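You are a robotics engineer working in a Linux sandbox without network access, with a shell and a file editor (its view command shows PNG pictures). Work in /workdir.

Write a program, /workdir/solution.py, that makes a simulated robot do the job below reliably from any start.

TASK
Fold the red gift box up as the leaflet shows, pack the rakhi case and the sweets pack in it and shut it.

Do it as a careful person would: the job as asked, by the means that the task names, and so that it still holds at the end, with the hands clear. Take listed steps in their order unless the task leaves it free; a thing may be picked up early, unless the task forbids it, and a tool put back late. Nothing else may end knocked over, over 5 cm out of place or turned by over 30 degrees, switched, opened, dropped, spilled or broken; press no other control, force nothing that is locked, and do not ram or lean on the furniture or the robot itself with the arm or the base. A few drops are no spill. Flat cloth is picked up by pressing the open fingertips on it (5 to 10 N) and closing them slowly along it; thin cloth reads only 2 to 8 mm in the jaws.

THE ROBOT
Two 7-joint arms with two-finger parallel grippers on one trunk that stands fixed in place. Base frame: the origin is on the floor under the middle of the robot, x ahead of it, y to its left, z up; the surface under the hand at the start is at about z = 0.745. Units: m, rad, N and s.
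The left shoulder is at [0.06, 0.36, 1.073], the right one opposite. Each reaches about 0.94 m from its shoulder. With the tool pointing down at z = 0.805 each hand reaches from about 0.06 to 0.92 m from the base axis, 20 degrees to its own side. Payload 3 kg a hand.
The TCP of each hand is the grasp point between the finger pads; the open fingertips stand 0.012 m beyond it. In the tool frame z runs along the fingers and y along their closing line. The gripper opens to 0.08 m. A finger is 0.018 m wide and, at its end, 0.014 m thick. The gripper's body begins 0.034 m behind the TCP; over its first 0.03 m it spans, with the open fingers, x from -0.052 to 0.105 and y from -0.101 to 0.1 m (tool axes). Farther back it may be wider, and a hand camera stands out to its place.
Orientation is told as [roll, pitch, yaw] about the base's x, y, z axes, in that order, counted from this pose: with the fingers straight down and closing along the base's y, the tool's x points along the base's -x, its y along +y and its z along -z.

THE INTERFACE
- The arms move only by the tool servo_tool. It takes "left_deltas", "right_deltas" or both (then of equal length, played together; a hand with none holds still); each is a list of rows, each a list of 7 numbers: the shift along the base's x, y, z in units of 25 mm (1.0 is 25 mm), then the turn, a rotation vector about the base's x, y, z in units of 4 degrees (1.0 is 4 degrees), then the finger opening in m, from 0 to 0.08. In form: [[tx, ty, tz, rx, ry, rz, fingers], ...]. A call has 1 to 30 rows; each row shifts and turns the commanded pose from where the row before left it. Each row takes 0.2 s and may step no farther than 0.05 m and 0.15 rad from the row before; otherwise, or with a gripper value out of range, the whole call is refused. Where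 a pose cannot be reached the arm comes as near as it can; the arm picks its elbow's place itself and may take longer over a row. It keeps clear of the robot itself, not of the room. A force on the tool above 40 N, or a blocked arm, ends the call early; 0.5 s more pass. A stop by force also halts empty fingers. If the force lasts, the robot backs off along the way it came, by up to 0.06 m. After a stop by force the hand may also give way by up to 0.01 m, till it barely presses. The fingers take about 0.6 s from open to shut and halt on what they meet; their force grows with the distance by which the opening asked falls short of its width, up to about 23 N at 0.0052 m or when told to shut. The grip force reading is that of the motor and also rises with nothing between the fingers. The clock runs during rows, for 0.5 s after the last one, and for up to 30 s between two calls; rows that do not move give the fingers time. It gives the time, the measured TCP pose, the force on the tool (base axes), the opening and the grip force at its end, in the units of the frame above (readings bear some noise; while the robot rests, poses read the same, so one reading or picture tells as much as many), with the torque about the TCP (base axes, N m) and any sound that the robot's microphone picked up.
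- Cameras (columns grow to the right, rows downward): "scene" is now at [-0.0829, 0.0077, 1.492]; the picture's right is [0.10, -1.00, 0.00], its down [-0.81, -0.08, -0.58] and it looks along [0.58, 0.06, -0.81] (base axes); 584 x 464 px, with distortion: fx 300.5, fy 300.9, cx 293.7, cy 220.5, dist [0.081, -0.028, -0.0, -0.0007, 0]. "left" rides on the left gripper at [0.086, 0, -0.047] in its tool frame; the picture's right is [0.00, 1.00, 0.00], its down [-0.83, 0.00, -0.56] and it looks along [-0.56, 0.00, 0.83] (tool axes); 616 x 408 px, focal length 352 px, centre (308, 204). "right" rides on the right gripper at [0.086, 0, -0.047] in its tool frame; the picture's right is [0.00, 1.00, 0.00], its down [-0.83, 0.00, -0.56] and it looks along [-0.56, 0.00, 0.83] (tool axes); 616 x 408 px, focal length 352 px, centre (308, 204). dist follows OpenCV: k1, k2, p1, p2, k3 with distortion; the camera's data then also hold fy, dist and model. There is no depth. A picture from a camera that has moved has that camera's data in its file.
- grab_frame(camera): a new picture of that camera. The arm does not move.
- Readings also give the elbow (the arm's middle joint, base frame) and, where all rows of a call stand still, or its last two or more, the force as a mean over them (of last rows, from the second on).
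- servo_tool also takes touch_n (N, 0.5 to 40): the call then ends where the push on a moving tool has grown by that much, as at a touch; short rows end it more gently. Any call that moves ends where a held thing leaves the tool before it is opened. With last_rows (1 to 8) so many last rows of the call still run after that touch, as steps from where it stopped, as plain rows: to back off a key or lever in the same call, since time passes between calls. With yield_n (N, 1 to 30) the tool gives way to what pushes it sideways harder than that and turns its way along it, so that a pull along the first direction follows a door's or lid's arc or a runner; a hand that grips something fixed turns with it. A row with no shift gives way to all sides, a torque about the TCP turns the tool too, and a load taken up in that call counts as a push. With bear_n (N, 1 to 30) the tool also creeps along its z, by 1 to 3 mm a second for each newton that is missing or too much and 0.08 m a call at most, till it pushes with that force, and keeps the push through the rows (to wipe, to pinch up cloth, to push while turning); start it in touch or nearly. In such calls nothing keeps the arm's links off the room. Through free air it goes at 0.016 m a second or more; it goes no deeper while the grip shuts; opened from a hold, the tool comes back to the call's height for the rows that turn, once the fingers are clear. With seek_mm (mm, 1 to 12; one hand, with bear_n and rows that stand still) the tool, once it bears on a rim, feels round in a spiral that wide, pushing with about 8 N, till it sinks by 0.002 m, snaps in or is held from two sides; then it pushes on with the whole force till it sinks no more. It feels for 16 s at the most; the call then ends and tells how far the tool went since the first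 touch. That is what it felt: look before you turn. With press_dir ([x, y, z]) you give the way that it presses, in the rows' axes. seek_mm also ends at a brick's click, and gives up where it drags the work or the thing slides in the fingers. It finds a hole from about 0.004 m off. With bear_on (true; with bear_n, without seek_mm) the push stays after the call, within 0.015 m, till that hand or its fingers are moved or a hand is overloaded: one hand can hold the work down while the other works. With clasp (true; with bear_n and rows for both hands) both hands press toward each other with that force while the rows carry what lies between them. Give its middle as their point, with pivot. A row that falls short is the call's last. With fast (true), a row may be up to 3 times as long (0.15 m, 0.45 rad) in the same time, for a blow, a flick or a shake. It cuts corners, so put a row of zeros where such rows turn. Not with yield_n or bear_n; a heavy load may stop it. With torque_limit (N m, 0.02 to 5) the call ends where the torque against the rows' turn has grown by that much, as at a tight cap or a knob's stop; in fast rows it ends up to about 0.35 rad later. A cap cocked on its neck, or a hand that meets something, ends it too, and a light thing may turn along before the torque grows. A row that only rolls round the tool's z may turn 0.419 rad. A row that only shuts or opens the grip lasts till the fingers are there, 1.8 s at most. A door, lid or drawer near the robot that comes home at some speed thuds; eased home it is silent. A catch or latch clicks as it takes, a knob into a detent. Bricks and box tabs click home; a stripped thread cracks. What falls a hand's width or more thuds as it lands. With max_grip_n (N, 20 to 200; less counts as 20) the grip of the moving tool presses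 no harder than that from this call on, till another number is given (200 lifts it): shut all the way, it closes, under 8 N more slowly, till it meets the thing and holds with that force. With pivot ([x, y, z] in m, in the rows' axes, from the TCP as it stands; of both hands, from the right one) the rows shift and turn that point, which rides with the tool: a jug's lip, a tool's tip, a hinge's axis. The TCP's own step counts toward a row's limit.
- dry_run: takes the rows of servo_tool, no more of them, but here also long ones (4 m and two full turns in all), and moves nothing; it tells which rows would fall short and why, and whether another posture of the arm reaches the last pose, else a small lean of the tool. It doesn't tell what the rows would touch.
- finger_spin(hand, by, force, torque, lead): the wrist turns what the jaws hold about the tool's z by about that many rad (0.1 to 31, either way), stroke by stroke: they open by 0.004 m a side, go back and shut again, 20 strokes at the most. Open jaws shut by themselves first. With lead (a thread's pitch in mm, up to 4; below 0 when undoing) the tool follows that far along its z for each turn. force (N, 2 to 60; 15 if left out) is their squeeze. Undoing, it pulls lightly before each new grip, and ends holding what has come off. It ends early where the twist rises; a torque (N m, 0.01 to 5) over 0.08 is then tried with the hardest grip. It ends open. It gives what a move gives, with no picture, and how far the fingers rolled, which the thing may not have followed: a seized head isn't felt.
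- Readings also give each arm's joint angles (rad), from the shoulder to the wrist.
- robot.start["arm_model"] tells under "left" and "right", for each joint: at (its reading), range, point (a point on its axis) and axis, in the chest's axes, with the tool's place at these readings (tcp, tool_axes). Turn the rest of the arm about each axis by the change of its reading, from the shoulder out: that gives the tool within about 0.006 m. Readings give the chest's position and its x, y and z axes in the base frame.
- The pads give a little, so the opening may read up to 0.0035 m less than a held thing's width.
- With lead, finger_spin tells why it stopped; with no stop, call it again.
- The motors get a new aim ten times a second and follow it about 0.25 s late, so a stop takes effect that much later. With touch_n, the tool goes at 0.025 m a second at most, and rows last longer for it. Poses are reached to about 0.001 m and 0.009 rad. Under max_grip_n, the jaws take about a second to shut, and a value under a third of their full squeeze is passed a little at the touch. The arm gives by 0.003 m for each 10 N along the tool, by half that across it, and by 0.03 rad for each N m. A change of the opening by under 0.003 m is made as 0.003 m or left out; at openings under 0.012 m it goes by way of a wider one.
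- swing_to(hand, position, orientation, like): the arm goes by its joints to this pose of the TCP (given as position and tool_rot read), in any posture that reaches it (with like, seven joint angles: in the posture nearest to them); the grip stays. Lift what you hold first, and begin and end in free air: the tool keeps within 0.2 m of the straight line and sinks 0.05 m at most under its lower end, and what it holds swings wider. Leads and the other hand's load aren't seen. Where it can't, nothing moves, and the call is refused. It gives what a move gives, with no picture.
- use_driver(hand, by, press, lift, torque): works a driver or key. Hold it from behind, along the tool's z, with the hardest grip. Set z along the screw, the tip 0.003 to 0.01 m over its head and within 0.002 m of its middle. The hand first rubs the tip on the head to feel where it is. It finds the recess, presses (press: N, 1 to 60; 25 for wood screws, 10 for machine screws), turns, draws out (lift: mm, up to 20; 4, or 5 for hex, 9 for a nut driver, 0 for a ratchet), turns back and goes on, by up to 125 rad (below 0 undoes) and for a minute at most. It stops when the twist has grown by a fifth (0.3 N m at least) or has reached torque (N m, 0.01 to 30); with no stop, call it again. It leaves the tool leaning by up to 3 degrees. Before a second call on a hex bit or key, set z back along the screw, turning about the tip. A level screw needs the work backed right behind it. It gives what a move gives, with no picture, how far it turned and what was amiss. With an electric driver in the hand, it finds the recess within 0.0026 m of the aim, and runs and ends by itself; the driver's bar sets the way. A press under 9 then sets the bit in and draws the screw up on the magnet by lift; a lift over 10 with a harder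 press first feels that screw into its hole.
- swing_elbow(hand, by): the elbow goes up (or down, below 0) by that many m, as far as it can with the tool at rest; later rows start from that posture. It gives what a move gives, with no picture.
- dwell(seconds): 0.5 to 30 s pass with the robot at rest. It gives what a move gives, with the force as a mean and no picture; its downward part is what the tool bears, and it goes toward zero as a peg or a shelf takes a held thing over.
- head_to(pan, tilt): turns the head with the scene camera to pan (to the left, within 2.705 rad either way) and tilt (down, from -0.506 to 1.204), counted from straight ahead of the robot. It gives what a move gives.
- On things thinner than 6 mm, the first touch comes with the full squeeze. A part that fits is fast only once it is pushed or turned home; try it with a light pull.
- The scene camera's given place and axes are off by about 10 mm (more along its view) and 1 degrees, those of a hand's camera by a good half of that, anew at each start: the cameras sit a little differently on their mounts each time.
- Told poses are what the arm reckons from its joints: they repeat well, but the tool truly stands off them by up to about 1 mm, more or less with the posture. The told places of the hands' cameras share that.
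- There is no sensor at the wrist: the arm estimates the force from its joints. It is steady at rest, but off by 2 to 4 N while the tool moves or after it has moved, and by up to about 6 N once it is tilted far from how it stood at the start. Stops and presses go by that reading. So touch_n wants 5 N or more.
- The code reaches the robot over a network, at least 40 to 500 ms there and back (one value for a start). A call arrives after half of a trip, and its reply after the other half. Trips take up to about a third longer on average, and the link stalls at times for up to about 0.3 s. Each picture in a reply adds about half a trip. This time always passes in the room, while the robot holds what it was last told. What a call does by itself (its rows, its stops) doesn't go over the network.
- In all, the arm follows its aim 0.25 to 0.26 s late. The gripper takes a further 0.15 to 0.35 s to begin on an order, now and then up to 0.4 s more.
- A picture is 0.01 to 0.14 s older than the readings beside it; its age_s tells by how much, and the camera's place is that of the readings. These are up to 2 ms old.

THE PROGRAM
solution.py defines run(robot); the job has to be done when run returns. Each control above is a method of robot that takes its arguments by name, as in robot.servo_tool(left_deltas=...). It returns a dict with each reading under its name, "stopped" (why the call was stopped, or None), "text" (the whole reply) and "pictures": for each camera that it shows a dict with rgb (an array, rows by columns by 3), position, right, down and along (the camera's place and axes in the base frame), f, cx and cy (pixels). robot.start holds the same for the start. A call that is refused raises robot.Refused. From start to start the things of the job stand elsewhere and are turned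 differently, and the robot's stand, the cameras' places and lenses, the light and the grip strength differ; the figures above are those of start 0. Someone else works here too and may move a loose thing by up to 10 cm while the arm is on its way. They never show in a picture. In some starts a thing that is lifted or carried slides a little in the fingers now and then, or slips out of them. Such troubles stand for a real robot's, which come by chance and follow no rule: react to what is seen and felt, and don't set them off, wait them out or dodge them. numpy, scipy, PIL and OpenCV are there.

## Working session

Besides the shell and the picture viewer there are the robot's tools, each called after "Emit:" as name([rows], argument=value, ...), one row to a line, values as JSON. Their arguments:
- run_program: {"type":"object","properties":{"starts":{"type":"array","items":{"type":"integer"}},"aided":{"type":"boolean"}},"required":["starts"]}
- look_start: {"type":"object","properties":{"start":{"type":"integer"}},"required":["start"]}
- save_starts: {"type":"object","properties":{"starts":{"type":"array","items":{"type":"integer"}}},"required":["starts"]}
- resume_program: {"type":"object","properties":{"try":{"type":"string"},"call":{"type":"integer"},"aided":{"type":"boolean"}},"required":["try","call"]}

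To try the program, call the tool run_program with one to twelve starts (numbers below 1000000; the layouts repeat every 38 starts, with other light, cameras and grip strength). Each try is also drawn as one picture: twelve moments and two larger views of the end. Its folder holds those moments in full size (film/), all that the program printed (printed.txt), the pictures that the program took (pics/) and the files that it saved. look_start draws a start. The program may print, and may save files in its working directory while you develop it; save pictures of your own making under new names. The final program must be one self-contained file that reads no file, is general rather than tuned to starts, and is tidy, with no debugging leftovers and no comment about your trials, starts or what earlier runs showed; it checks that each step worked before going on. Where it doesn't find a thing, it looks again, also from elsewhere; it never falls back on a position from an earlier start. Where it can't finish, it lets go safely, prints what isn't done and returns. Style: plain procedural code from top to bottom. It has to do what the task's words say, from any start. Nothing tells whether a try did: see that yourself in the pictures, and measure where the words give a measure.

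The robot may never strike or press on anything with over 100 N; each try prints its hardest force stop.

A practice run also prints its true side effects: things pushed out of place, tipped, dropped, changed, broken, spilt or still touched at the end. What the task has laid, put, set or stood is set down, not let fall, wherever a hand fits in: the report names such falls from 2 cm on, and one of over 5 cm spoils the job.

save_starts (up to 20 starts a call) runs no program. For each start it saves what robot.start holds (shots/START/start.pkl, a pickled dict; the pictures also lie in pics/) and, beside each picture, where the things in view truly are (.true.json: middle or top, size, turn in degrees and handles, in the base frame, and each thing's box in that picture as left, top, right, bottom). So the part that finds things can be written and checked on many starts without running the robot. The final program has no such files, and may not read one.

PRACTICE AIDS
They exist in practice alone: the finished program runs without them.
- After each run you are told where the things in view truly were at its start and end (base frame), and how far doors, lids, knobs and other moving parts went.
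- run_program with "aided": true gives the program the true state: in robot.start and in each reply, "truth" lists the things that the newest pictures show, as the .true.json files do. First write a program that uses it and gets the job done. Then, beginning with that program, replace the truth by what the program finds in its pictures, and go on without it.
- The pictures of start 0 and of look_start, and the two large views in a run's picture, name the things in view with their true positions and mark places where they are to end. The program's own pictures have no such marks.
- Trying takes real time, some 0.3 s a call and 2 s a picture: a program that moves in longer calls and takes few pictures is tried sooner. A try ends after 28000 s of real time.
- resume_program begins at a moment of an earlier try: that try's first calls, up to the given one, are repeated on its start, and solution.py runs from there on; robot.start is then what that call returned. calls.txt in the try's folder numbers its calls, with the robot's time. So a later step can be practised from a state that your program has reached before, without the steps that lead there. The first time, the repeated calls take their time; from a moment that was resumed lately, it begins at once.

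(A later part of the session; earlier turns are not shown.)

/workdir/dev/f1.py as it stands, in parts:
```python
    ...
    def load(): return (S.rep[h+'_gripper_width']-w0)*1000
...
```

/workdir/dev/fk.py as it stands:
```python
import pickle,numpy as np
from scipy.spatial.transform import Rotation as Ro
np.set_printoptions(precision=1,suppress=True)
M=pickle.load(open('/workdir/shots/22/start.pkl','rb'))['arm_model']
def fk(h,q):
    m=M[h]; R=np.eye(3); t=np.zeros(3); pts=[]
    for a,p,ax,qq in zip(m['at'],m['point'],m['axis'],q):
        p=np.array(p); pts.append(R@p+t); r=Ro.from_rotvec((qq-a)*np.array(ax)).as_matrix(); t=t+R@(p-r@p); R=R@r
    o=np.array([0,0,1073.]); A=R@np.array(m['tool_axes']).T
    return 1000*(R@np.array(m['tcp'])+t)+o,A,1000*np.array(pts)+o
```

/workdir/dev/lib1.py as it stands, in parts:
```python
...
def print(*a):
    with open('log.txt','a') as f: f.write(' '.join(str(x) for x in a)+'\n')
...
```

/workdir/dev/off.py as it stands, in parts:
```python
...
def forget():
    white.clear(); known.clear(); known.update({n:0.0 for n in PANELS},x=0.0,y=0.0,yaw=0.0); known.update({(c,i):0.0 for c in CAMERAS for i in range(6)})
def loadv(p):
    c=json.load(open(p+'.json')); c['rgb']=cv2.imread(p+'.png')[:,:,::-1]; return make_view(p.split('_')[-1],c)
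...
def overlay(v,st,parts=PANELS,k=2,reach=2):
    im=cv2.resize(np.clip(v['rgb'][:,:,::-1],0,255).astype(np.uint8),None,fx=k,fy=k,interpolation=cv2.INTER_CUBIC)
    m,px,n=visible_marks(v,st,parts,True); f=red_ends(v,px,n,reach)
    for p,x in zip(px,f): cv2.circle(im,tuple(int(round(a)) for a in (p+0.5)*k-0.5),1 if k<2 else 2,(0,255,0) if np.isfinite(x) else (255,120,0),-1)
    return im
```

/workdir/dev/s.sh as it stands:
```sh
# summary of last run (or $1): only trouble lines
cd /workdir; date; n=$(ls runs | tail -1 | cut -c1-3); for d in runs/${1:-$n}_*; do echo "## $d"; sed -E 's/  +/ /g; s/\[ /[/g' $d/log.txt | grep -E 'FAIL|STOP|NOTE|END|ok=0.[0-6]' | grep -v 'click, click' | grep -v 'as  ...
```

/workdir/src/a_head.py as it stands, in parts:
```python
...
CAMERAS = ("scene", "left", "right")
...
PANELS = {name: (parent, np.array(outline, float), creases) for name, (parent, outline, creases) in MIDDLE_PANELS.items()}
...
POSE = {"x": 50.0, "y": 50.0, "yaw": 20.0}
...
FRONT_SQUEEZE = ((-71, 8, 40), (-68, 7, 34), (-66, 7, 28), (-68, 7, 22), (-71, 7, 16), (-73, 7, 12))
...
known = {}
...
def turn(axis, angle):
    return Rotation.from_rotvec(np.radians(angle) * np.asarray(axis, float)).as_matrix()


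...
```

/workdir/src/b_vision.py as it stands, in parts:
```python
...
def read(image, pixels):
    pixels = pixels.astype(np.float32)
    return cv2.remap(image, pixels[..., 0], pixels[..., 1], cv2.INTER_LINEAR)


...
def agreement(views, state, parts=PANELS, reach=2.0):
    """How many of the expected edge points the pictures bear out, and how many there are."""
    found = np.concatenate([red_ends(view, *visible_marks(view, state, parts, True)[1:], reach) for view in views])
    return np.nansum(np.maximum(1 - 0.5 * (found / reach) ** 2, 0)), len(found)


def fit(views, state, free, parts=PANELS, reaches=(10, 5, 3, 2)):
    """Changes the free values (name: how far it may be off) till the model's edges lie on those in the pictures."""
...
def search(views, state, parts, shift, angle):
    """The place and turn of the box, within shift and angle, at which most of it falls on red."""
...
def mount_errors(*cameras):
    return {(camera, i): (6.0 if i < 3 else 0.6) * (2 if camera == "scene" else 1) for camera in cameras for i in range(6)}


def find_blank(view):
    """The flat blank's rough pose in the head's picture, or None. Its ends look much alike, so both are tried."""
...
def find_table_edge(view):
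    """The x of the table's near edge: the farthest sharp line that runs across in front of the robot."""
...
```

```bash
cd /workdir && bash dev/s.sh
```

```text
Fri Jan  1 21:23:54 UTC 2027
## runs/073_start10
 STOP #269 roll_front stopped in row 3 (right hand): the held thing left the tool; the commanded pose [0.35, 0.7, 0.15, 1.98, 0.24, 0.39, -1.35] [0.31, 0.48, 0.28, 2.41, -0.45, 0.3, -0.55]
FAIL #269 RuntimeError('stopped in row 3 (right hand): the held thing left the tool; the commanded pose is now the measured one')
#288 t=537 survey ok=0.51 box(422,1,-93) err(-20.6,1.0,0.0) WT=90/55 IW=90/64 BW=0/0 LID=0/-0 0.6s
#288 t=537 survey ok=0.51 box(422,1,-93) err(-20.6,1.0,0.0) WT=90/55 IW=90/64 BW=0/0 LID=0/-0 0.6s
#295 t=543 survey ok=0.45 box(433,0,-93) err(-9.8,0.1,0.1) WT=90/55 IW=90/64 BW=0/0 LID=0/-0 0.7s
#295 t=543 survey ok=0.51 box(422,1,-93) err(-20.7,0.7,0.0) WT=90/55 IW=90/64 BW=0/0 LID=0/-0 0.7s
#302 t=550 survey ok=0.49 box(437,-0,-93) err(-6.3,-0.2,0.1) WT=90/55 IW=90/64 BW=0/0 LID=0/-0 0.7s
#302 t=550 survey ok=0.51 box(422,1,-93) err(-21.2,0.6,0.0) WT=90/55 IW=90/64 BW=0/0 LID=0/-0 0.7s
FAIL in recover #306 RuntimeError('the box does not look as it should')
 STOP #334 roll_front stopped in row 24 (right hand): the force on the tool passed its limit at 46 N ( [0.28, 0.7, 0.21, 1.99, 0.14, 0.38, -1.26] [0.21, 0.39, 0.4, 2.41, -0.37, 0.4, -0.65]
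FAIL #334 RuntimeError('stopped in row 24 (right hand): the force on the tool passed its limit at 46 N (the readings are from after the stop); the commanded pose is now the measured one')
FAIL #381 RuntimeError('the box has moved')
END t=698 box(502,-9,-95) err(3.6,-0.7,-0.0) LS=89 RS=88 LFE=86 RFE=86 LBE=88 RBE=88 FW=16 WT=59 IW=64 BW=-0 LID=0 LW=1 RW=1 FL=-0 edge 347.0
## runs/073_start13
 STOP #151 fold<raise_sides stopped in row 4 (right hand): the force on the tool passed its limit at 40 N (t [0.19, 0.44, 0.29, 2.52, 0.53, 0.14, -1.69] [0.61, 0.51, 0.07, 2.32, -0.11, 0.31, -0.74]
FAIL #151 RuntimeError('stopped in row 4 (right hand): the force on the tool passed its limit at 40 N (the readings are from after the stop); the commanded pose is now the measured one')
 STOP #284 roll_front stopped in row 3 (right hand): the held thing left the tool; the commanded pose [0.32, 0.6, 0.21, 2.18, 0.23, 0.28, -1.35] [0.52, 0.41, 0.19, 2.52, -0.39, 0.22, -0.45]
FAIL #284 RuntimeError('stopped in row 3 (right hand): the held thing left the tool; the commanded pose is now the measured one')
#302 t=578 survey ok=0.06 box(403,-16,-88) err(-70.7,20.3,-0.4) FW=88/50 WT=90/56 IW=90/64 BW=60/0 LID=12 0.6s
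#302 t=578 survey ok=0.46 box(451,-37,-88) err(-23.3,-1.3,0.3) FW=87/50 WT=90/56 IW=90/64 BW=1/0 LID=-0 0.7s
 STOP #313 pinch<hold_front stopped in row 7 (right hand): the force on the tool changed by as much as was a [0.12, -0.29, 0.02, 2.45, 0.01, 0.97, -1.44] [0.41, 0.28, 0.23, 2.57, -0.22, 0.3, -0.77]
FAIL #313 RuntimeError('a finger came down on the wall')
 STOP #323 pinch<hold_front stopped in row 7 (right hand): the force on the tool changed by as much as was a [0.12, -0.28, 0.02, 2.44, 0.0, 0.98, -1.44] [0.42, 0.29, 0.23, 2.57, -0.22, 0.3, -0.76]
FAIL in recover #323 RuntimeError('a finger came down on the wall')
 STOP #333 pinch<hold_front stopped in row 7 (right hand): the force on the tool changed by as much as was a [0.12, -0.29, 0.01, 2.45, 0.0, 0.98, -1.44] [0.42, 0.29, 0.23, 2.56, -0.21, 0.31, -0.77]
FAIL in recover #333 RuntimeError('a finger came down on the wall')
END t=625 box(475,-36,-88) err(1.3,0.2,0.4) LS=89 RS=89 LFE=86 RFE=86 LBE=86 RBE=87 FW=46 WT=58 IW=63 BW=-0 LID=0 LW=1 RW=1 FL=0 edge 249.0
## runs/073_start16
END t=1364 box(437,61,-180) err(-0.8,-0.2,-0.0) LS=90 RS=90 LFE=90 RFE=90 LBE=89 RBE=89 FW=89 WT=88 IW=91 BW=87 LID=92 LW=95 RW=95 FL=87 edge 297.0
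## runs/073_start22
END t=1285 box(521,60,-180) err(-0.7,0.5,-0.1) LS=90 RS=90 LFE=90 RFE=90 LBE=89 RBE=89 FW=89 WT=87 IW=92 BW=87 LID=92 LW=93 RW=95 FL=87 edge 399.0
## runs/073_start3
 STOP #280 roll_front stopped in row 3 (right hand): the held thing left the tool; the commanded pose [0.31, 0.78, 0.14, 1.8, 0.2, 0.49, -1.34] [0.29, 0.55, 0.28, 2.26, -0.41, 0.38, -0.64]
FAIL #280 RuntimeError('stopped in row 3 (right hand): the held thing left the tool; the commanded pose is now the measured one')
#298 t=573 survey ok=0.46 box(482,-1,-89) err(-13.7,0.0,-0.3) WT=90/55 IW=90/64 BW=0/0 LID=0/-0 0.7s
#298 t=573 survey ok=0.51 box(474,-1,-89) err(-22.3,-0.0,-0.3) WT=90/55 IW=90/64 BW=0/0 LID=0/-0 0.7s
#305 t=581 survey ok=0.50 box(489,-1,-89) err(-7.2,0.3,-0.3) FW=88/52 WT=90/55 IW=90/64 BW=0/0 LID=0/-0 0.7s
#305 t=581 survey ok=0.50 box(474,-1,-89) err(-22.1,0.2,-0.3) FW=88/52 WT=90/55 IW=90/64 BW=0/0 LID=0/-0 0.7s
#312 t=589 survey ok=0.50 box(489,-1,-89) err(-7.1,0.5,-0.3) FW=88/52 WT=90/55 IW=90/64 BW=0/0 LID=0/-0 0.7s
#312 t=589 survey ok=0.50 box(474,-1,-89) err(-22.1,0.3,-0.3) FW=88/52 WT=90/55 IW=90/64 BW=0/0 LID=0/-0 0.7s
FAIL in recover #316 RuntimeError('the box does not look as it should')
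FAIL #392 RuntimeError('the box has moved')
FAIL in recover #404 RuntimeError('the wall is not between the jaws')
END t=758 box(553,-8,-97) err(0.1,0.7,-0.1) LS=76 RS=81 LFE=86 RFE=91 LBE=88 RBE=88 FW=14 WT=83 IW=96 BW=-0 LID=0 LW=1 RW=1 FL=0 edge 399.0
## runs/073_start31
 STOP #523 pack<pack_all stopped in row 3 (right hand): the force on the tool changed by as much as was a [0.25, -0.29, -0.11, 2.45, -0.04, 0.98, -1.41] [0.33, 0.58, 0.34, 2.19, -0.44, 0.44, -0.55]
END t=1266 box(471,61,-179) err(-0.1,-1.3,0.6) LS=90 RS=90 LFE=90 RFE=90 LBE=89 RBE=89 FW=89 WT=88 IW=92 BW=87 LID=92 LW=94 RW=96 FL=87 edge 347.0
## runs/073_start36
 STOP #266 roll_front stopped in row 3 (right hand): the held thing left the tool; the commanded pose [0.38, 0.69, 0.12, 1.98, 0.28, 0.4, -1.38] [0.27, 0.49, 0.32, 2.4, -0.5, 0.31, -0.52]
FAIL #266 RuntimeError('stopped in row 3 (right hand): the held thing left the tool; the commanded pose is now the measured one')
FAIL #342 RuntimeError('the box has moved')
FAIL #373 RuntimeError('the box has moved')
FAIL #404 RuntimeError('the box has moved')
END t=821 box(506,-3,-92) err(4.6,0.0,-0.3) LS=80 RS=81 LFE=88 RFE=89 LBE=86 RBE=87 FW=14 WT=103 IW=79 BW=-0 LID=0 LW=1 RW=1 FL=0 edge 349.0
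## runs/073_start7
FAIL #95 RuntimeError("the blank or the table's edge cannot be found")
FAIL #192 RuntimeError("the blank or the table's edge cannot be found")
FAIL #288 RuntimeError("the blank or the table's edge cannot be found")
 STOP #627 roll_front stopped in row 3 (right hand): the held thing left the tool; the commanded pose [0.45, 0.61, 0.11, 2.15, 0.4, 0.3, -1.42] [0.19, 0.45, 0.42, 2.5, -0.71, 0.28, -0.3]
FAIL #627 RuntimeError('stopped in row 3 (right hand): the held thing left the tool; the commanded pose is now the measured one')
 STOP #878 carry<pack stopped in row 18 (right hand): the force on the tool passed its limit at 46 N ( [0.26, -0.28, -0.12, 2.44, -0.04, 0.98, -1.4] [0.39, 0.51, 0.32, 2.29, -0.4, 0.39, -0.53]
FAIL #878 RuntimeError('stopped in row 18 (right hand): the force on the tool passed its limit at 46 N (the readings are from after the stop); the commanded pose is now the measured one')
END t=1787 box(395,-3,-90) err(3.1,0.0,-0.1) LS=89 RS=89 LFE=90 RFE=90 LBE=86 RBE=87 FW=90 WT=79 IW=100 BW=37 LID=-0 LW=95 RW=94 FL=61 edge 297.0
```

```bash
cd /workdir
cat runs/070*/log.txt runs/073*/log.txt | grep -o 'survey ok=[0-9.]*' | sort | uniq -c | awk '{printf "%s:%s ", $3,$1}'; echo; for s in 10 13; do grep -A8 'STOP.*roll_front.*held' runs/073_start$s/log.txt | sed -E 's/  +/ /g' | grep -E '^#|==' | cut -c1-200; done; sed -n '258,270p' runs/073_start10/calls.txt | tr '\n' ';'; echo;  sed -n '273,285p' runs/073_start13/calls.txt | tr '\n' ';'; python3 - <<'EOF'
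import sys; sys.path.insert(0,'/workdir/dev')
from fk import *
for x,q in ((510,[0.31, 0.48, 0.28, 2.41, -0.45, 0.3, -0.55]),(460,[0.52, 0.41, 0.19, 2.52, -0.39, 0.22, -0.45]),(560,[0.29, 0.55, 0.28, 2.26, -0.41, 0.38, -0.64])):
    p,A,pts=fk('right',q); print(p+12.4*A[:,2]-(x,0,745))
EOF
```

```text
ok=0.06:1 ok=0.07:1 ok=0.10:1 ok=0.21:1 ok=0.42:1 ok=0.45:1 ok=0.46:2 ok=0.48:1 ok=0.49:1 ok=0.50:4 ok=0.51:5 ok=0.60:1 ok=0.74:1 ok=0.75:1 ok=0.76:1 ok=0.77:1 ok=0.81:1 ok=0.82:4 ok=0.83:6 ok=0.84:1 ok=0.85:4 ok=0.86:3 ok=0.87:12 ok=0.88:23 ok=0.89:38 ok=0.90:49 ok=0.91:44 ok=0.92:40 ok=0.93:30 ok=0.94:11 ok=0.95:2 
#276 t=518 survey ok=0.93 box(512,-0,-91) err(1.1,0.5,-0.0) LS=90/90 RS=90/90 FW=88/90 WT=90/70 IW=90/106 1.2s
#288 t=537 survey ok=0.51 box(422,1,-93) err(-20.6,1.0,0.0) WT=90/55 IW=90/64 BW=0/0 LID=0/-0 0.6s
#288 t=537 survey ok=0.51 box(422,1,-93) err(-20.6,1.0,0.0) WT=90/55 IW=90/64 BW=0/0 LID=0/-0 0.6s
#295 t=543 survey ok=0.45 box(433,0,-93) err(-9.8,0.1,0.1) WT=90/55 IW=90/64 BW=0/0 LID=0/-0 0.7s
#295 t=543 survey ok=0.51 box(422,1,-93) err(-20.7,0.7,0.0) WT=90/55 IW=90/64 BW=0/0 LID=0/-0 0.7s
#302 t=550 survey ok=0.49 box(437,-0,-93) err(-6.3,-0.2,0.1) WT=90/55 IW=90/64 BW=0/0 LID=0/-0 0.7s
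#290 t=560 survey ok=0.91 box(452,11,-93) err(1.4,-0.7,0.2) LS=91/90 RS=90/90 LFE=83/90 RFE=83/90 FW=88/90 WT=90/70 IW=90/107 1.2s
#302 t=578 survey ok=0.06 box(403,-16,-88) err(-70.7,20.3,-0.4) FW=88/50 WT=90/56 IW=90/64 BW=60/0 LID=12 0.6s
#302 t=578 survey ok=0.46 box(451,-37,-88) err(-23.3,-1.3,0.3) FW=87/50 WT=90/56 IW=90/64 BW=1/0 LID=-0 0.7s
#309 t=585 survey ok=0.76 box(474,-37,-88) err(-0.2,-0.8,0.3) WT=90/56 IW=90/64 BW=0/0 LID=1/-0 0.7s
== step 5 roll_front t=585 call=309 LFE=86 RFE=86 FW=50 WT=56 IW=64
== step 6 crease_lid t=585 call=309 
258 483.6 s servo_tool;259 486.6 s servo_tool;260 486.7 s grab_frame;261 488.1 s servo_tool;262 494.7 s servo_tool;263 500.1 s servo_tool;264 502.1 s servo_tool;265 503.3 s servo_tool;266 504.6 s servo_tool;267 505.8 s servo_tool;268 507.0 s servo_tool;269 508.8 s servo_tool;270 510.6 s servo_tool;
273 523.8 s servo_tool;274 527.4 s servo_tool;275 527.5 s grab_frame;276 529.1 s servo_tool;277 535.8 s servo_tool;278 541.3 s servo_tool;279 543.4 s servo_tool;280 544.6 s servo_tool;281 545.9 s servo_tool;282 547.2 s servo_tool;283 549.1 s servo_tool;284 550.9 s servo_tool;285 552.8 s servo_tool;[-73.7 -65.5   6.2]
[-80.  -43.5  11. ]
[-73.9 -55.7   7.1]
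```

```bash
cd /workdir && for s in 13 16 10; do echo "## $s"; grep -E ' fold | STOP.*fold' runs/073_start$s/log.txt | sed -E 's/  +/ /g; s/\[ /[/g' | cut -c1-150 | head -22 | grep -v '^$' | awk 'NR%5==3 || NR%5==2'; done; grep -E 'tip_box' runs/073_start22/log.txt | sed -E 's/  +/ /g; s/\[ /[/g' | cut -c1-130 | awk 'NR%4==0 || NR%4==1'
```

```text
## 13
 #112 fold r[138.5 -0.3 1.9] F[0.3 -1.1 -0.1] w0.0 
 #113 fold r[63.5 0.7 22.8] F[6.3 -1.4 7.2] w0.0 RS=138 RFE=-6 RBE=-6
 #131 fold r[119.2 1.1 27.6] F[0.3 -0.6 0. ] w0.0 
 #132 fold r[61.6 0.8 20.4] F[11.3 -7.1 14.3] w0.0 RS=145 RFE=-20 RBE=-20
 #150 fold l[-137.7 0.1 2. ] F[-0.1 -3.3 2.1] w0.0 
 STOP #151 fold<raise_sides stopped in row 4 (right hand): the force on the tool passed its limit at 40 N (t [0.19, 0.44, 0.29, 2.52, 0.53, 0.14, -1.6
 #167 fold l[-63.6 1.1 23.4] F[-6.7 -4. 8. ] w0.0 LS=138 LFE=-6 LBE=-6
 #169 fold l[-110.3 0.6 28.8] F[0.5 -3.6 0.3] w0.0 LS=82 LFE=-1 LBE=-1
 #186 fold l[-61.6 0.7 20.5] F[-10.7 -7.8 15.3] w0.0 LS=144 LFE=-20 LBE=-20
## 16
 #124 fold r[139.2 -0.4 2.3] F[2.6 -1.4 0.2] w0.0 
 #125 fold r[63.9 0.4 23.3] F[7.8 -2.9 7.7] w0.0 RS=139 RFE=-7 RBE=-7
 #143 fold r[118.3 0. 26.7] F[2. -1.1 -0.2] w0.0 
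 #144 fold r[62.1 0.7 20.2] F[15.4 -3.7 14.7] w0.0 RS=145 RFE=-22 RBE=-22
 #162 fold l[-138.6 0. 2.4] F[1.2 -1.2 -0.4] w0.0 
 #163 fold l[-63.3 0.5 23.4] F[-4.4 -1.2 7.1] w0.0 LS=138 LFE=-6 LBE=-6
 #181 fold l[-118.5 -0.1 27.7] F[0.2 3. -0.3] w0.0 
 #182 fold l[-61.8 0.3 21. ] F[-10. -4. 12.9] w0.0 LS=144 LFE=-19 LBE=-19
 #404 fold r[125.6 205.3 1.5] F[2.5 -0.5 1.3] w0.0 
## 10
 #113 fold r[138.6 -0.4 2.7] F[-0.5 0.4 3. ] w0.0 
 #114 fold r[63.5 0.7 23.2] F[5.4 -2. 8. ] w0.0 RS=138 RFE=-6 RBE=-6
 #132 fold r[117.9 -0.3 28.2] F[-2.1 -0.5 1.5] w0.0 
 #133 fold r[61.3 -0.2 21.4] F[10. -4.4 14.9] w0.0 RS=145 RFE=-20 RBE=-20
 #151 fold l[-138.3 0.5 1.8] F[-1.3 1.4 0.6] w0.0 
 #152 fold l[-64. 0.7 22.9] F[-5.9 0.2 7.5] w0.0 LS=138 LFE=-6 LBE=-6
 #169 fold l[-118.5 0.2 27.1] F[-2.6 1.6 0.8] w0.0 
 #170 fold l[-61.5 -0.3 20.3] F[-13.8 -4.1 16.6] w0.0 LS=145 LFE=-20 LBE=-20
```

```bash
cd /workdir && cat dev/off.py | head -40; ls runs/073_start7/pics | head -20 | tr '\n' ' '; sed -E 's/  +/ /g; s/\[ /[/g' runs/073_start7/log.txt | grep -v -E ' (fold|tip_box) ' | sed -n '/step 5/,$p' | cut -c1-170
```

```text
import sys,json,glob,time,os
exec(open('/workdir/src/a_head.py').read()+open('/workdir/src/b_vision.py').read())
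np.set_printoptions(precision=2,suppress=True)
def forget():
    white.clear(); known.clear(); known.update({n:0.0 for n in PANELS},x=0.0,y=0.0,yaw=0.0); known.update({(c,i):0.0 for c in CAMERAS for i in range(6)})
def loadv(p):
    c=json.load(open(p+'.json')); c['rgb']=cv2.imread(p+'.png')[:,:,::-1]; return make_view(p.split('_')[-1],c)
def views_of(d): return [loadv(p[:-4]) for p in sorted(glob.glob(d+'/pics/*.png'))]
def overlay(v,st,parts=PANELS,k=2,reach=2):
    im=cv2.resize(np.clip(v['rgb'][:,:,::-1],0,255).astype(np.uint8),None,fx=k,fy=k,interpolation=cv2.INTER_CUBIC)
    m,px,n=visible_marks(v,st,parts,True); f=red_ends(v,px,n,reach)
    for p,x in zip(px,f): cv2.circle(im,tuple(int(round(a)) for a in (p+0.5)*k-0.5),1 if k<2 else 2,(0,255,0) if np.isfinite(x) else (255,120,0),-1)
    return im
000_left.json 000_left.png 000_right.json 000_right.png 000_scene.json 000_scene.png 003_scene.json 003_scene.png 007_left.json 007_left.png 009_left.json 009_left.png 012_left.json 012_left.png 014_left.json 014_left.png 018_left.json 018_left.png 020_left.json 020_left.png == step 5 roll_front t=1174 call=589 LFE=84 RFE=86 LBE=86 RBE=88
 #591 glance left [-1.2 0.4 -0.1] box(457,1,-91) err(0.1,-0.0,0.3)
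#611 t=1214 survey ok=0.85 box(460,-0,-90) err(1.5,-0.4,-0.1) FW=14/14 WT=1/1 IW=1/0 1.0s
 STOP #627 roll_front stopped in row 3 (right hand): the held thing left the tool; the commanded pose [0.45, 0.61, 0.11, 2.15, 0.4, 0.3, -1.42] [0.19, 0.45, 0.42, 2.5, -0
FAIL #627 RuntimeError('stopped in row 3 (right hand): the held thing left the tool; the commanded pose is now the measured one')
#634 t=1264 survey ok=0.90 box(461,-2,-90) err(1.5,-0.7,0.2) LS=90/89 RS=90/90 FW=87/90 WT=90/80 IW=90/99 1.1s
#646 t=1285 survey ok=0.91 box(402,-2,-90) err(1.9,-0.5,0.2) WT=90/79 IW=90/100 BW=0/0 LID=-0/-0 0.6s
== step 5 roll_front t=1285 call=646 LS=89 LFE=90 RFE=90 FW=90 WT=79 IW=100
== step 6 crease_lid t=1285 call=646 
#658 t=1305 survey ok=0.93 box(402,-0,-90) err(1.7,-0.4,0.2) WT=90/79 IW=90/100 BW=0/-0 LID=-0/0 0.6s
 #666 glance right [2.4 0.6 0.3] box(403,0,-89) err(1.0,-0.9,-0.5)
#680 t=1346 survey ok=0.90 box(402,-1,-89) err(1.4,-0.5,0.6) WT=90/79 RW=19/18 0.3s
 #682 glance left [-1.2 0.2 0.1] box(401,-0,-89) err(0.2,-0.3,0.7)
 #688 glance right [2.5 0.5 0.4] box(404,0,-89) err(2.6,-0.8,0.1)
#702 t=1391 survey ok=0.89 box(402,1,-89) err(2.0,-1.1,0.1) WT=90/79 FL=13/13 0.3s
 #704 glance right [-0.7 1.8 -0. ] box(401,3,-89) err(1.3,0.7,0.1)
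 #710 glance left [1.3 -0.7 0.5] box(403,2,-88) err(1.5,-1.0,-0.4)
#724 t=1432 survey ok=0.90 box(403,2,-88) err(1.0,-0.6,0.6) WT=90/78 LW=18/18 0.3s
== step 7 raise_back t=1432 call=724 LW=18 RW=18 FL=13
 #726 glance right [-1. 1.4 -0. ] box(402,4,-88) err(0.0,0.8,0.5)
 NOTE #733 swing<tip_box heard: click, click
#744 t=1484 survey ok=0.89 box(402,-2,-90) err(2.0,0.2,0.2) WT=90/79 BW=36/36 LID=-0/-0 0.6s
== step 8 fold_wings t=1484 call=744 BW=36
 #746 glance left [-1.1 -1.4 0.2] box(401,-3,-90) err(0.9,-1.2,0.4)
#763 t=1530 survey ok=0.89 box(401,-3,-90) err(1.1,-0.5,0.4) TILT33 WT=90/79 IW=90/100 BW=34 LID=0/-0 RW=94/94 0.5s
#782 t=1573 survey ok=0.86 box(399,-2,-90) err(1.4,-0.2,0.2) TILT33 WT=90/79 IW=90/100 BW=34 LID=0/-0 LW=97/96 0.5s
== step 9 fold_flap t=1573 call=782 
#797 t=1607 survey ok=0.88 box(442,58,-180) err(0.4,-1.4,0.1) WT=90/78 IW=90/100 BW=34 LID=0/-1 0.6s
 #799 glance left [-0.7 1.3 -0.1] box(442,59,-180) err(-0.3,-0.0,0.0)
 #804 glance right [0.6 -1.8 0.1] box(442,57,-180) err(0.4,-0.8,0.2) TILT33
#816 t=1652 survey ok=0.85 box(440,58,-180) err(-0.2,0.8,0.4) TILT33 WT=90/78 IW=90/100 BW=33 LID=0 FL=62/61 0.5s
 #818 glance right [1.5 -0.4 -0.2] box(441,57,-180) err(1.3,0.4,0.2) TILT33
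#836 t=1700 survey ok=0.89 box(403,-3,-90) err(1.7,-0.7,0.7) WT=90/79 BW=38/38 LID=-0/-0 0.6s
== step 10 pack_all t=1700 call=836 BW=38
 #839 pack left rakhi case None 
#859 t=1745 survey ok=0.88 box(395,-3,-90) err(2.1,-1.0,-0.1) WT=90/79 IW=90/100 BW=38/37 LID=-1/-0 0.6s
 #865 pack right sweets pack None 
 STOP #878 carry<pack stopped in row 18 (right hand): the force on the tool passed its limit at 46 N ( [0.26, -0.28, -0.12, 2.44, -0.04, 0.98, -1.4] [0.39, 0.51, 0.32, 2.
FAIL #878 RuntimeError('stopped in row 18 (right hand): the force on the tool passed its limit at 46 N (the readings are from after the stop); the commanded pose is now t
END t=1787 box(395,-3,-90) err(3.1,0.0,-0.1) LS=89 RS=89 LFE=90 RFE=90 LBE=86 RBE=87 FW=90 WT=79 IW=100 BW=37 LID=-0 LW=95 RW=94 FL=61 edge 297.0
```

```bash
cd /workdir && sed -i 's/yaw=0.0); known.update/yaw=0.0,rocked=0); known.update/' dev/off.py && cat > /tmp/t.py <<'EOF'
exec(open('/workdir/dev/off.py').read())
fs=sorted(glob.glob('/workdir/runs/073_start7/pics/*.png'))[3:]
forget()
for k in (0,1,9):
    vs=[loadv(p[:-4]) for p in fs[13*k:13*k+13]]
    views=[vs[0]]+vs[1::2]; close=vs[2::2]
    rough=find_blank(views[0]); known.update({k_:rough[k_] for k_ in POSE})
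    free={**POSE,**mount_errors(*CAMERAS)}
    st=fit(views,search(views[1:],known,PANELS,60,10),free,reaches=(24,16,10,6,4)); st=fit(views+close,st,free,reaches=(10,6,4,3,2))
    print([round(st[a],1) for a in POSE],['%.2f/%d'%(f/max(e,1),e) for f,e in (agreement([v],st) for v in views+close)])
    b=dict(known); known.update(st); print('edge',find_table_edge(views[0]),white); known.update(b)
    if k==0: cv2.imwrite('/tmp/m.png',np.vstack([np.hstack([cv2.resize(overlay(v,st,k=1),(500,340)) for v in row]) for row in (views[:3],views[3:6])]))
EOF
python3 /tmp/t.py
```

```text
[np.float64(524.1), np.float64(0.8), np.float64(-96.2)] ['0.97/240', '0.47/157', '0.92/253', '0.89/191', '0.91/183', '0.93/255', '0.95/190', '0.15/74', '0.56/42', '0.76/94', '0.94/85', '0.84/51', '0.89/92']
edge 297.0 {'scene': array([1.12, 1.  , 0.87], dtype=float32), 'left': array([1.12, 1.  , 0.87], dtype=float32), 'right': array([1.1, 1. , 0.9], dtype=float32)}
[np.float64(524.0), np.float64(1.0), np.float64(-96.2)] ['0.97/240', '0.26/158', '0.92/253', '0.86/191', '0.91/185', '0.93/255', '0.95/190', '0.16/76', '0.71/40', '0.72/94', '0.95/85', '0.81/49', '0.92/92']
edge 297.0 {'scene': array([1.12, 1.  , 0.87], dtype=float32), 'left': array([1.12, 1.  , 0.87], dtype=float32), 'right': array([1.1, 1. , 0.9], dtype=float32)}
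[np.float64(524.0), np.float64(0.8), np.float64(-96.2)] ['0.97/240', '0.47/158', '0.92/253', '0.90/191', '0.90/185', '0.93/255', '0.94/189', '0.17/78', '0.69/39', '0.77/94', '0.95/86', '0.83/47', '0.93/92']
edge 297.0 {'scene': array([1.12, 1.  , 0.87], dtype=float32), 'left': array([1.12, 1.  , 0.87], dtype=float32), 'right': array([1.1, 1. , 0.9], dtype=float32)}
```

View /tmp/m.png

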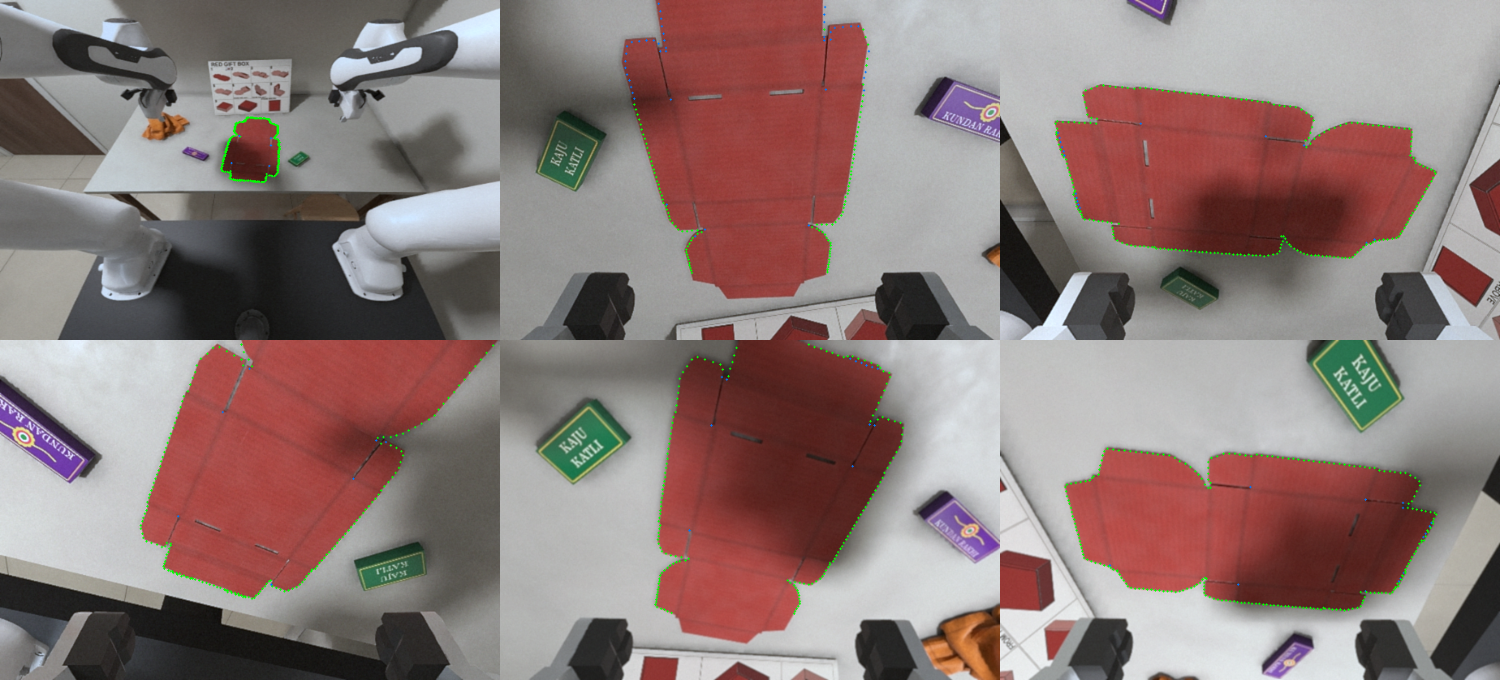

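```bash
cd /workdir && cat > /tmp/t.py <<'EOF'
exec(open('/workdir/dev/off.py').read())
fs=sorted(glob.glob('/workdir/runs/073_start7/pics/*.png'))[3:]
forget()
vs=[loadv(p[:-4]) for p in fs[:13]]
views=[vs[0]]+vs[1::2]; close=vs[2::2]
for v in vs[1:7]: print(v['place'],v['axes'][:,2],v.get('age_s'),v['f'],v['cx'],v['cy'],v.get('dist'))
rough=find_blank(views[0]); known.update({k_:rough[k_] for k_ in POSE})
free={**POSE,**mount_errors(*CAMERAS)}
def rep(st): print([float(round(st[a],1)) for a in POSE],[np.array([st[c,i] for i in range(6)]) for c in CAMERAS[1:]],' '.join('%.2f'%(f/max(e,1)) for f,e in (agreement([v],st) for v in views+close)))
s0=search(views[1:],known,PANELS,60,10)
st=fit(views,s0,free,reaches=(24,16,10,6,4)); rep(st)
s1=fit(views+close,st,free,reaches=(10,6,4,3,2)); rep(s1)
s1=fit(views+close,st,free,reaches=(24,24,16,16,10,10,6,4,3,2)); rep(s1)
s2=fit([views[1],close[0]],s1,POSE,reaches=(10,6,4,3,2)); rep(s2)
s2=fit([views[2],close[1]],s1,POSE,reaches=(10,6,4,3,2)); rep(s2)
s2=fit([views[3],close[2]],s1,POSE,reaches=(10,6,4,3,2)); rep(s2)
for v in (views[1],close[0]): s2=fit([v],s1,POSE,reaches=(10,6,4,3,2)); rep(s2)
EOF
python3 /tmp/t.py; sed -n 1,16p runs/073_start7/calls.txt | tr '\n' ';'
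```

```text
[ 342.2   33.6 1054.7] [ 0.55 -0.1  -0.83] 0.037 352.3 308.0 204.0 None
[465.6  11.6 905.2] [ 0.55 -0.1  -0.83] 0.02 352.3 308.0 204.0 None
[ 589.3  241.2 1054.8] [ 0.   -0.56 -0.83] 0.047 352.3 308.0 204.0 None
[588.6 114.7 905.6] [ 0.   -0.56 -0.83] 0.029 352.3 308.0 204.0 None
[ 701.2   77.2 1054.1] [-0.53 -0.19 -0.83] 0.022 352.3 308.0 204.0 None
[701.9  33.5 904.4] [-0.53 -0.19 -0.83] 0.021 352.3 308.0 204.0 None
[524.1, 0.1, -96.4] [array([-0.78,  0.35,  5.54, -0.39, -0.07, -0.07]), array([ 1.7 , -3.92, -2.9 ,  0.19, -0.16, -0.28])] 0.97 0.87 0.93 0.90 0.87 0.94 0.86 0.64 0.74 0.31 0.57 0.85 0.31
[524.1, 0.8, -96.2] [array([-3.28,  0.26,  4.11, -0.29,  0.21, -0.2 ]), array([ 1.98, -2.56, -3.27,  0.3 , -0.16, -0.45])] 0.97 0.47 0.92 0.89 0.91 0.93 0.95 0.15 0.56 0.76 0.94 0.84 0.89
[524.1, 0.8, -96.2] [array([-3.28,  0.26,  4.11, -0.29,  0.21, -0.2 ]), array([ 1.98, -2.55, -3.27,  0.3 , -0.16, -0.46])] 0.97 0.48 0.92 0.89 0.91 0.93 0.95 0.15 0.55 0.76 0.94 0.84 0.89
[521.9, -1.2, -96.2] [array([-3.28,  0.26,  4.11, -0.29,  0.21, -0.2 ]), array([ 1.98, -2.55, -3.27,  0.3 , -0.16, -0.46])] 0.92 0.95 0.53 0.48 0.35 0.64 0.41 0.81 0.34 0.15 0.07 0.02 0.04
[523.8, 0.8, -96.2] [array([-3.28,  0.26,  4.11, -0.29,  0.21, -0.2 ]), array([ 1.98, -2.55, -3.27,  0.3 , -0.16, -0.46])] 0.97 0.51 0.92 0.86 0.91 0.93 0.95 0.16 0.68 0.73 0.92 0.82 0.87
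[525.3, 0.3, -96.2] [array([-3.28,  0.26,  4.11, -0.29,  0.21, -0.2 ]), array([ 1.98, -2.55, -3.27,  0.3 , -0.16, -0.46])] 0.96 0.53 0.84 0.96 0.78 0.85 0.88 0.11 0.47 0.87 0.78 0.70 0.65
[521.5, -0.9, -96.1] [array([-3.28,  0.26,  4.11, -0.29,  0.21, -0.2 ]), array([ 1.98, -2.55, -3.27,  0.3 , -0.16, -0.46])] 0.92 0.96 0.53 0.49 0.40 0.63 0.42 0.66 0.35 0.15 0.07 0.03 0.08
[522.3, -1.9, -96.1] [array([-3.28,  0.26,  4.11, -0.29,  0.21, -0.2 ]), array([ 1.98, -2.55, -3.27,  0.3 , -0.16, -0.46])] 0.91 0.87 0.51 0.37 0.29 0.56 0.34 0.91 0.31 0.11 0.08 0.03 0.02
1 1.3 s head_to;2 4.9 s servo_tool;3 5.2 s grab_frame;4 10.2 s servo_tool;5 11.9 s swing_to;6 12.2 s grab_frame;7 14.7 s servo_tool;8 15.0 s grab_frame;9 19.2 s servo_tool;10 19.6 s grab_frame;11 22.1 s servo_tool;12 22.5 s grab_frame;13 26.1 s servo_tool;14 27.7 s swing_to;15 28.1 s grab_frame;16 30.1 s servo_tool;
```

```bash
cd /workdir && cat > /tmp/t.py <<'EOF'
exec(open('/workdir/dev/off.py').read())
import multiprocessing as mp
def camera_pose(view, state):
    offset = np.array([state.get((view["name"], i),0) for i in range(12)])
    return view["place"] + view["axes"] @ offset[:3]+offset[6:9], turn(offset[9:],1)@view["axes"] @ turn(offset[3:6], 1)
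def one(d):
    fs=sorted(glob.glob(d+'/pics/*.png'))[3:]
    forget(); known.update({(c,i):0. for c in CAMERAS for i in range(12)})
    vs=[loadv(p[:-4]) for p in fs[:13]]
    views=[vs[0]]+vs[1::2]; close=vs[2::2]
    rough=find_blank(views[0]); known.update({k_:rough[k_] for k_ in POSE})
    n=int(d.split('start')[1]); t=json.load(open(glob.glob(f'/workdir/shots/{n}/**/*scene*.true.json',recursive=True)[0])); t=t['things'] if isinstance(t,dict) else t
    b=[x for x in t if x['name']=='red gift box'][0]
    o=[]; s0=search(views[1:],known,PANELS,60,10)
    for extra in ({}, {(c,i):1.0 for c in CAMERAS[1:] for i in (6,7,8)}):
        free={**POSE,**mount_errors(*CAMERAS),**extra}
        st=fit(views,s0,free,reaches=(24,16,10,6,4)); st=fit(views+close,st,free,reaches=(10,6,4,3,2))
        a=[f/max(e,1) for f,e in (agreement([v],st) for v in views[1:]+close)]
        o.append('err %s far %.2f/%.2f close %.2f/%.2f'%(np.round([st['x']-1000*b['centre'][0],st['y']-1000*b['centre'][1]],1),min(a[:6]),np.mean(a[:6]),min(a[6:]),np.mean(a[6:])))
    return '%2d '%n+' | '.join(o)+' '+' '.join(str(np.round([st[c,i] for i in (6,7,8)],1)) for c in CAMERAS[1:])
with mp.Pool(os.cpu_count()) as p:
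    for r in p.map(one,sorted(glob.glob('/workdir/runs/07[03]_*'))): print(r)
EOF
nproc; OMP_NUM_THREADS=1 python3 /tmp/t.py
```

```text
2
 0 err [-0.2 -0.1] far 0.90/0.93 close 0.87/0.91 | err [-0.2 -0.1] far 0.91/0.94 close 0.88/0.92 [-0.2 -0.2  0.1] [0.3 0.3 0. ]
10 err [ 1.8 -0.4] far 0.77/0.87 close 0.31/0.69 | err [ 1.4 -0.4] far 0.88/0.92 close 0.86/0.87 [0.4 1.  0.2] [-0.5 -1.  -0.1]
17 err [ 0.7 -1. ] far 0.92/0.94 close 0.76/0.88 | err [ 0.7 -0.9] far 0.92/0.94 close 0.75/0.89 [0.5 0.2 0.3] [-0.5 -0.2 -0.1]
22 err [0.3 1.2] far 0.89/0.91 close 0.81/0.88 | err [0.3 1.3] far 0.90/0.92 close 0.83/0.90 [-0.5  0.   0. ] [ 0.4 -0.   0. ]
 3 err [-0.9  0.1] far 0.92/0.96 close 0.82/0.90 | err [-0.8  0.1] far 0.92/0.96 close 0.82/0.91 [ 0.  -0.2 -0.1] [ 0.   0.2 -0.1]
 5 err [0.5 1. ] far 0.90/0.93 close 0.84/0.90 | err [0.4 0.9] far 0.91/0.94 close 0.84/0.91 [-0.4 -0.1  0.2] [ 0.3  0.  -0. ]
10 err [ 1.7 -0.1] far 0.67/0.86 close 0.43/0.76 | err [ 1.4 -0.5] far 0.89/0.92 close 0.84/0.88 [0.4 1.  0.2] [-0.4 -1.  -0.1]
13 err [ 0.6 -1.1] far 0.86/0.91 close 0.81/0.88 | err [ 0.6 -1.2] far 0.89/0.93 close 0.81/0.90 [-0.7 -0.   0.1] [ 0.6 -0.  -0.4]
16 err [-1.3 -0.6] far 0.88/0.92 close 0.70/0.84 | err [-1.3 -0.7] far 0.90/0.93 close 0.82/0.89 [-0.1 -0.5 -0.3] [0.1 0.5 0.2]
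22 err [0.3 1.2] far 0.88/0.91 close 0.84/0.89 | err [0.3 1.2] far 0.90/0.92 close 0.84/0.91 [-0.5 -0.1  0.1] [0.4 0.1 0. ]
 3 err [-0.9  0. ] far 0.91/0.96 close 0.83/0.90 | err [-0.9  0.1] far 0.91/0.96 close 0.83/0.90 [ 0.  -0.1 -0.1] [ 0.   0.2 -0. ]
31 err [ 0.6 -0.7] far 0.92/0.93 close 0.72/0.84 | err [ 0.7 -0.7] far 0.92/0.94 close 0.74/0.86 [0.3 0.3 0.1] [-0.3 -0.3  0.2]
36 err [ 1.7 -0.2] far 0.85/0.92 close 0.78/0.87 | err [ 1.7 -0.3] far 0.88/0.93 close 0.83/0.90 [-0.   0.5  0. ] [ 0.1 -0.6  0.2]
 7 err [ 1.1 -0.2] far 0.47/0.84 close 0.15/0.69 | err [ 1.  -0.8] far 0.92/0.94 close 0.83/0.91 [ 0.2  1.1 -0.1] [-0.1 -1.1  0. ]
```

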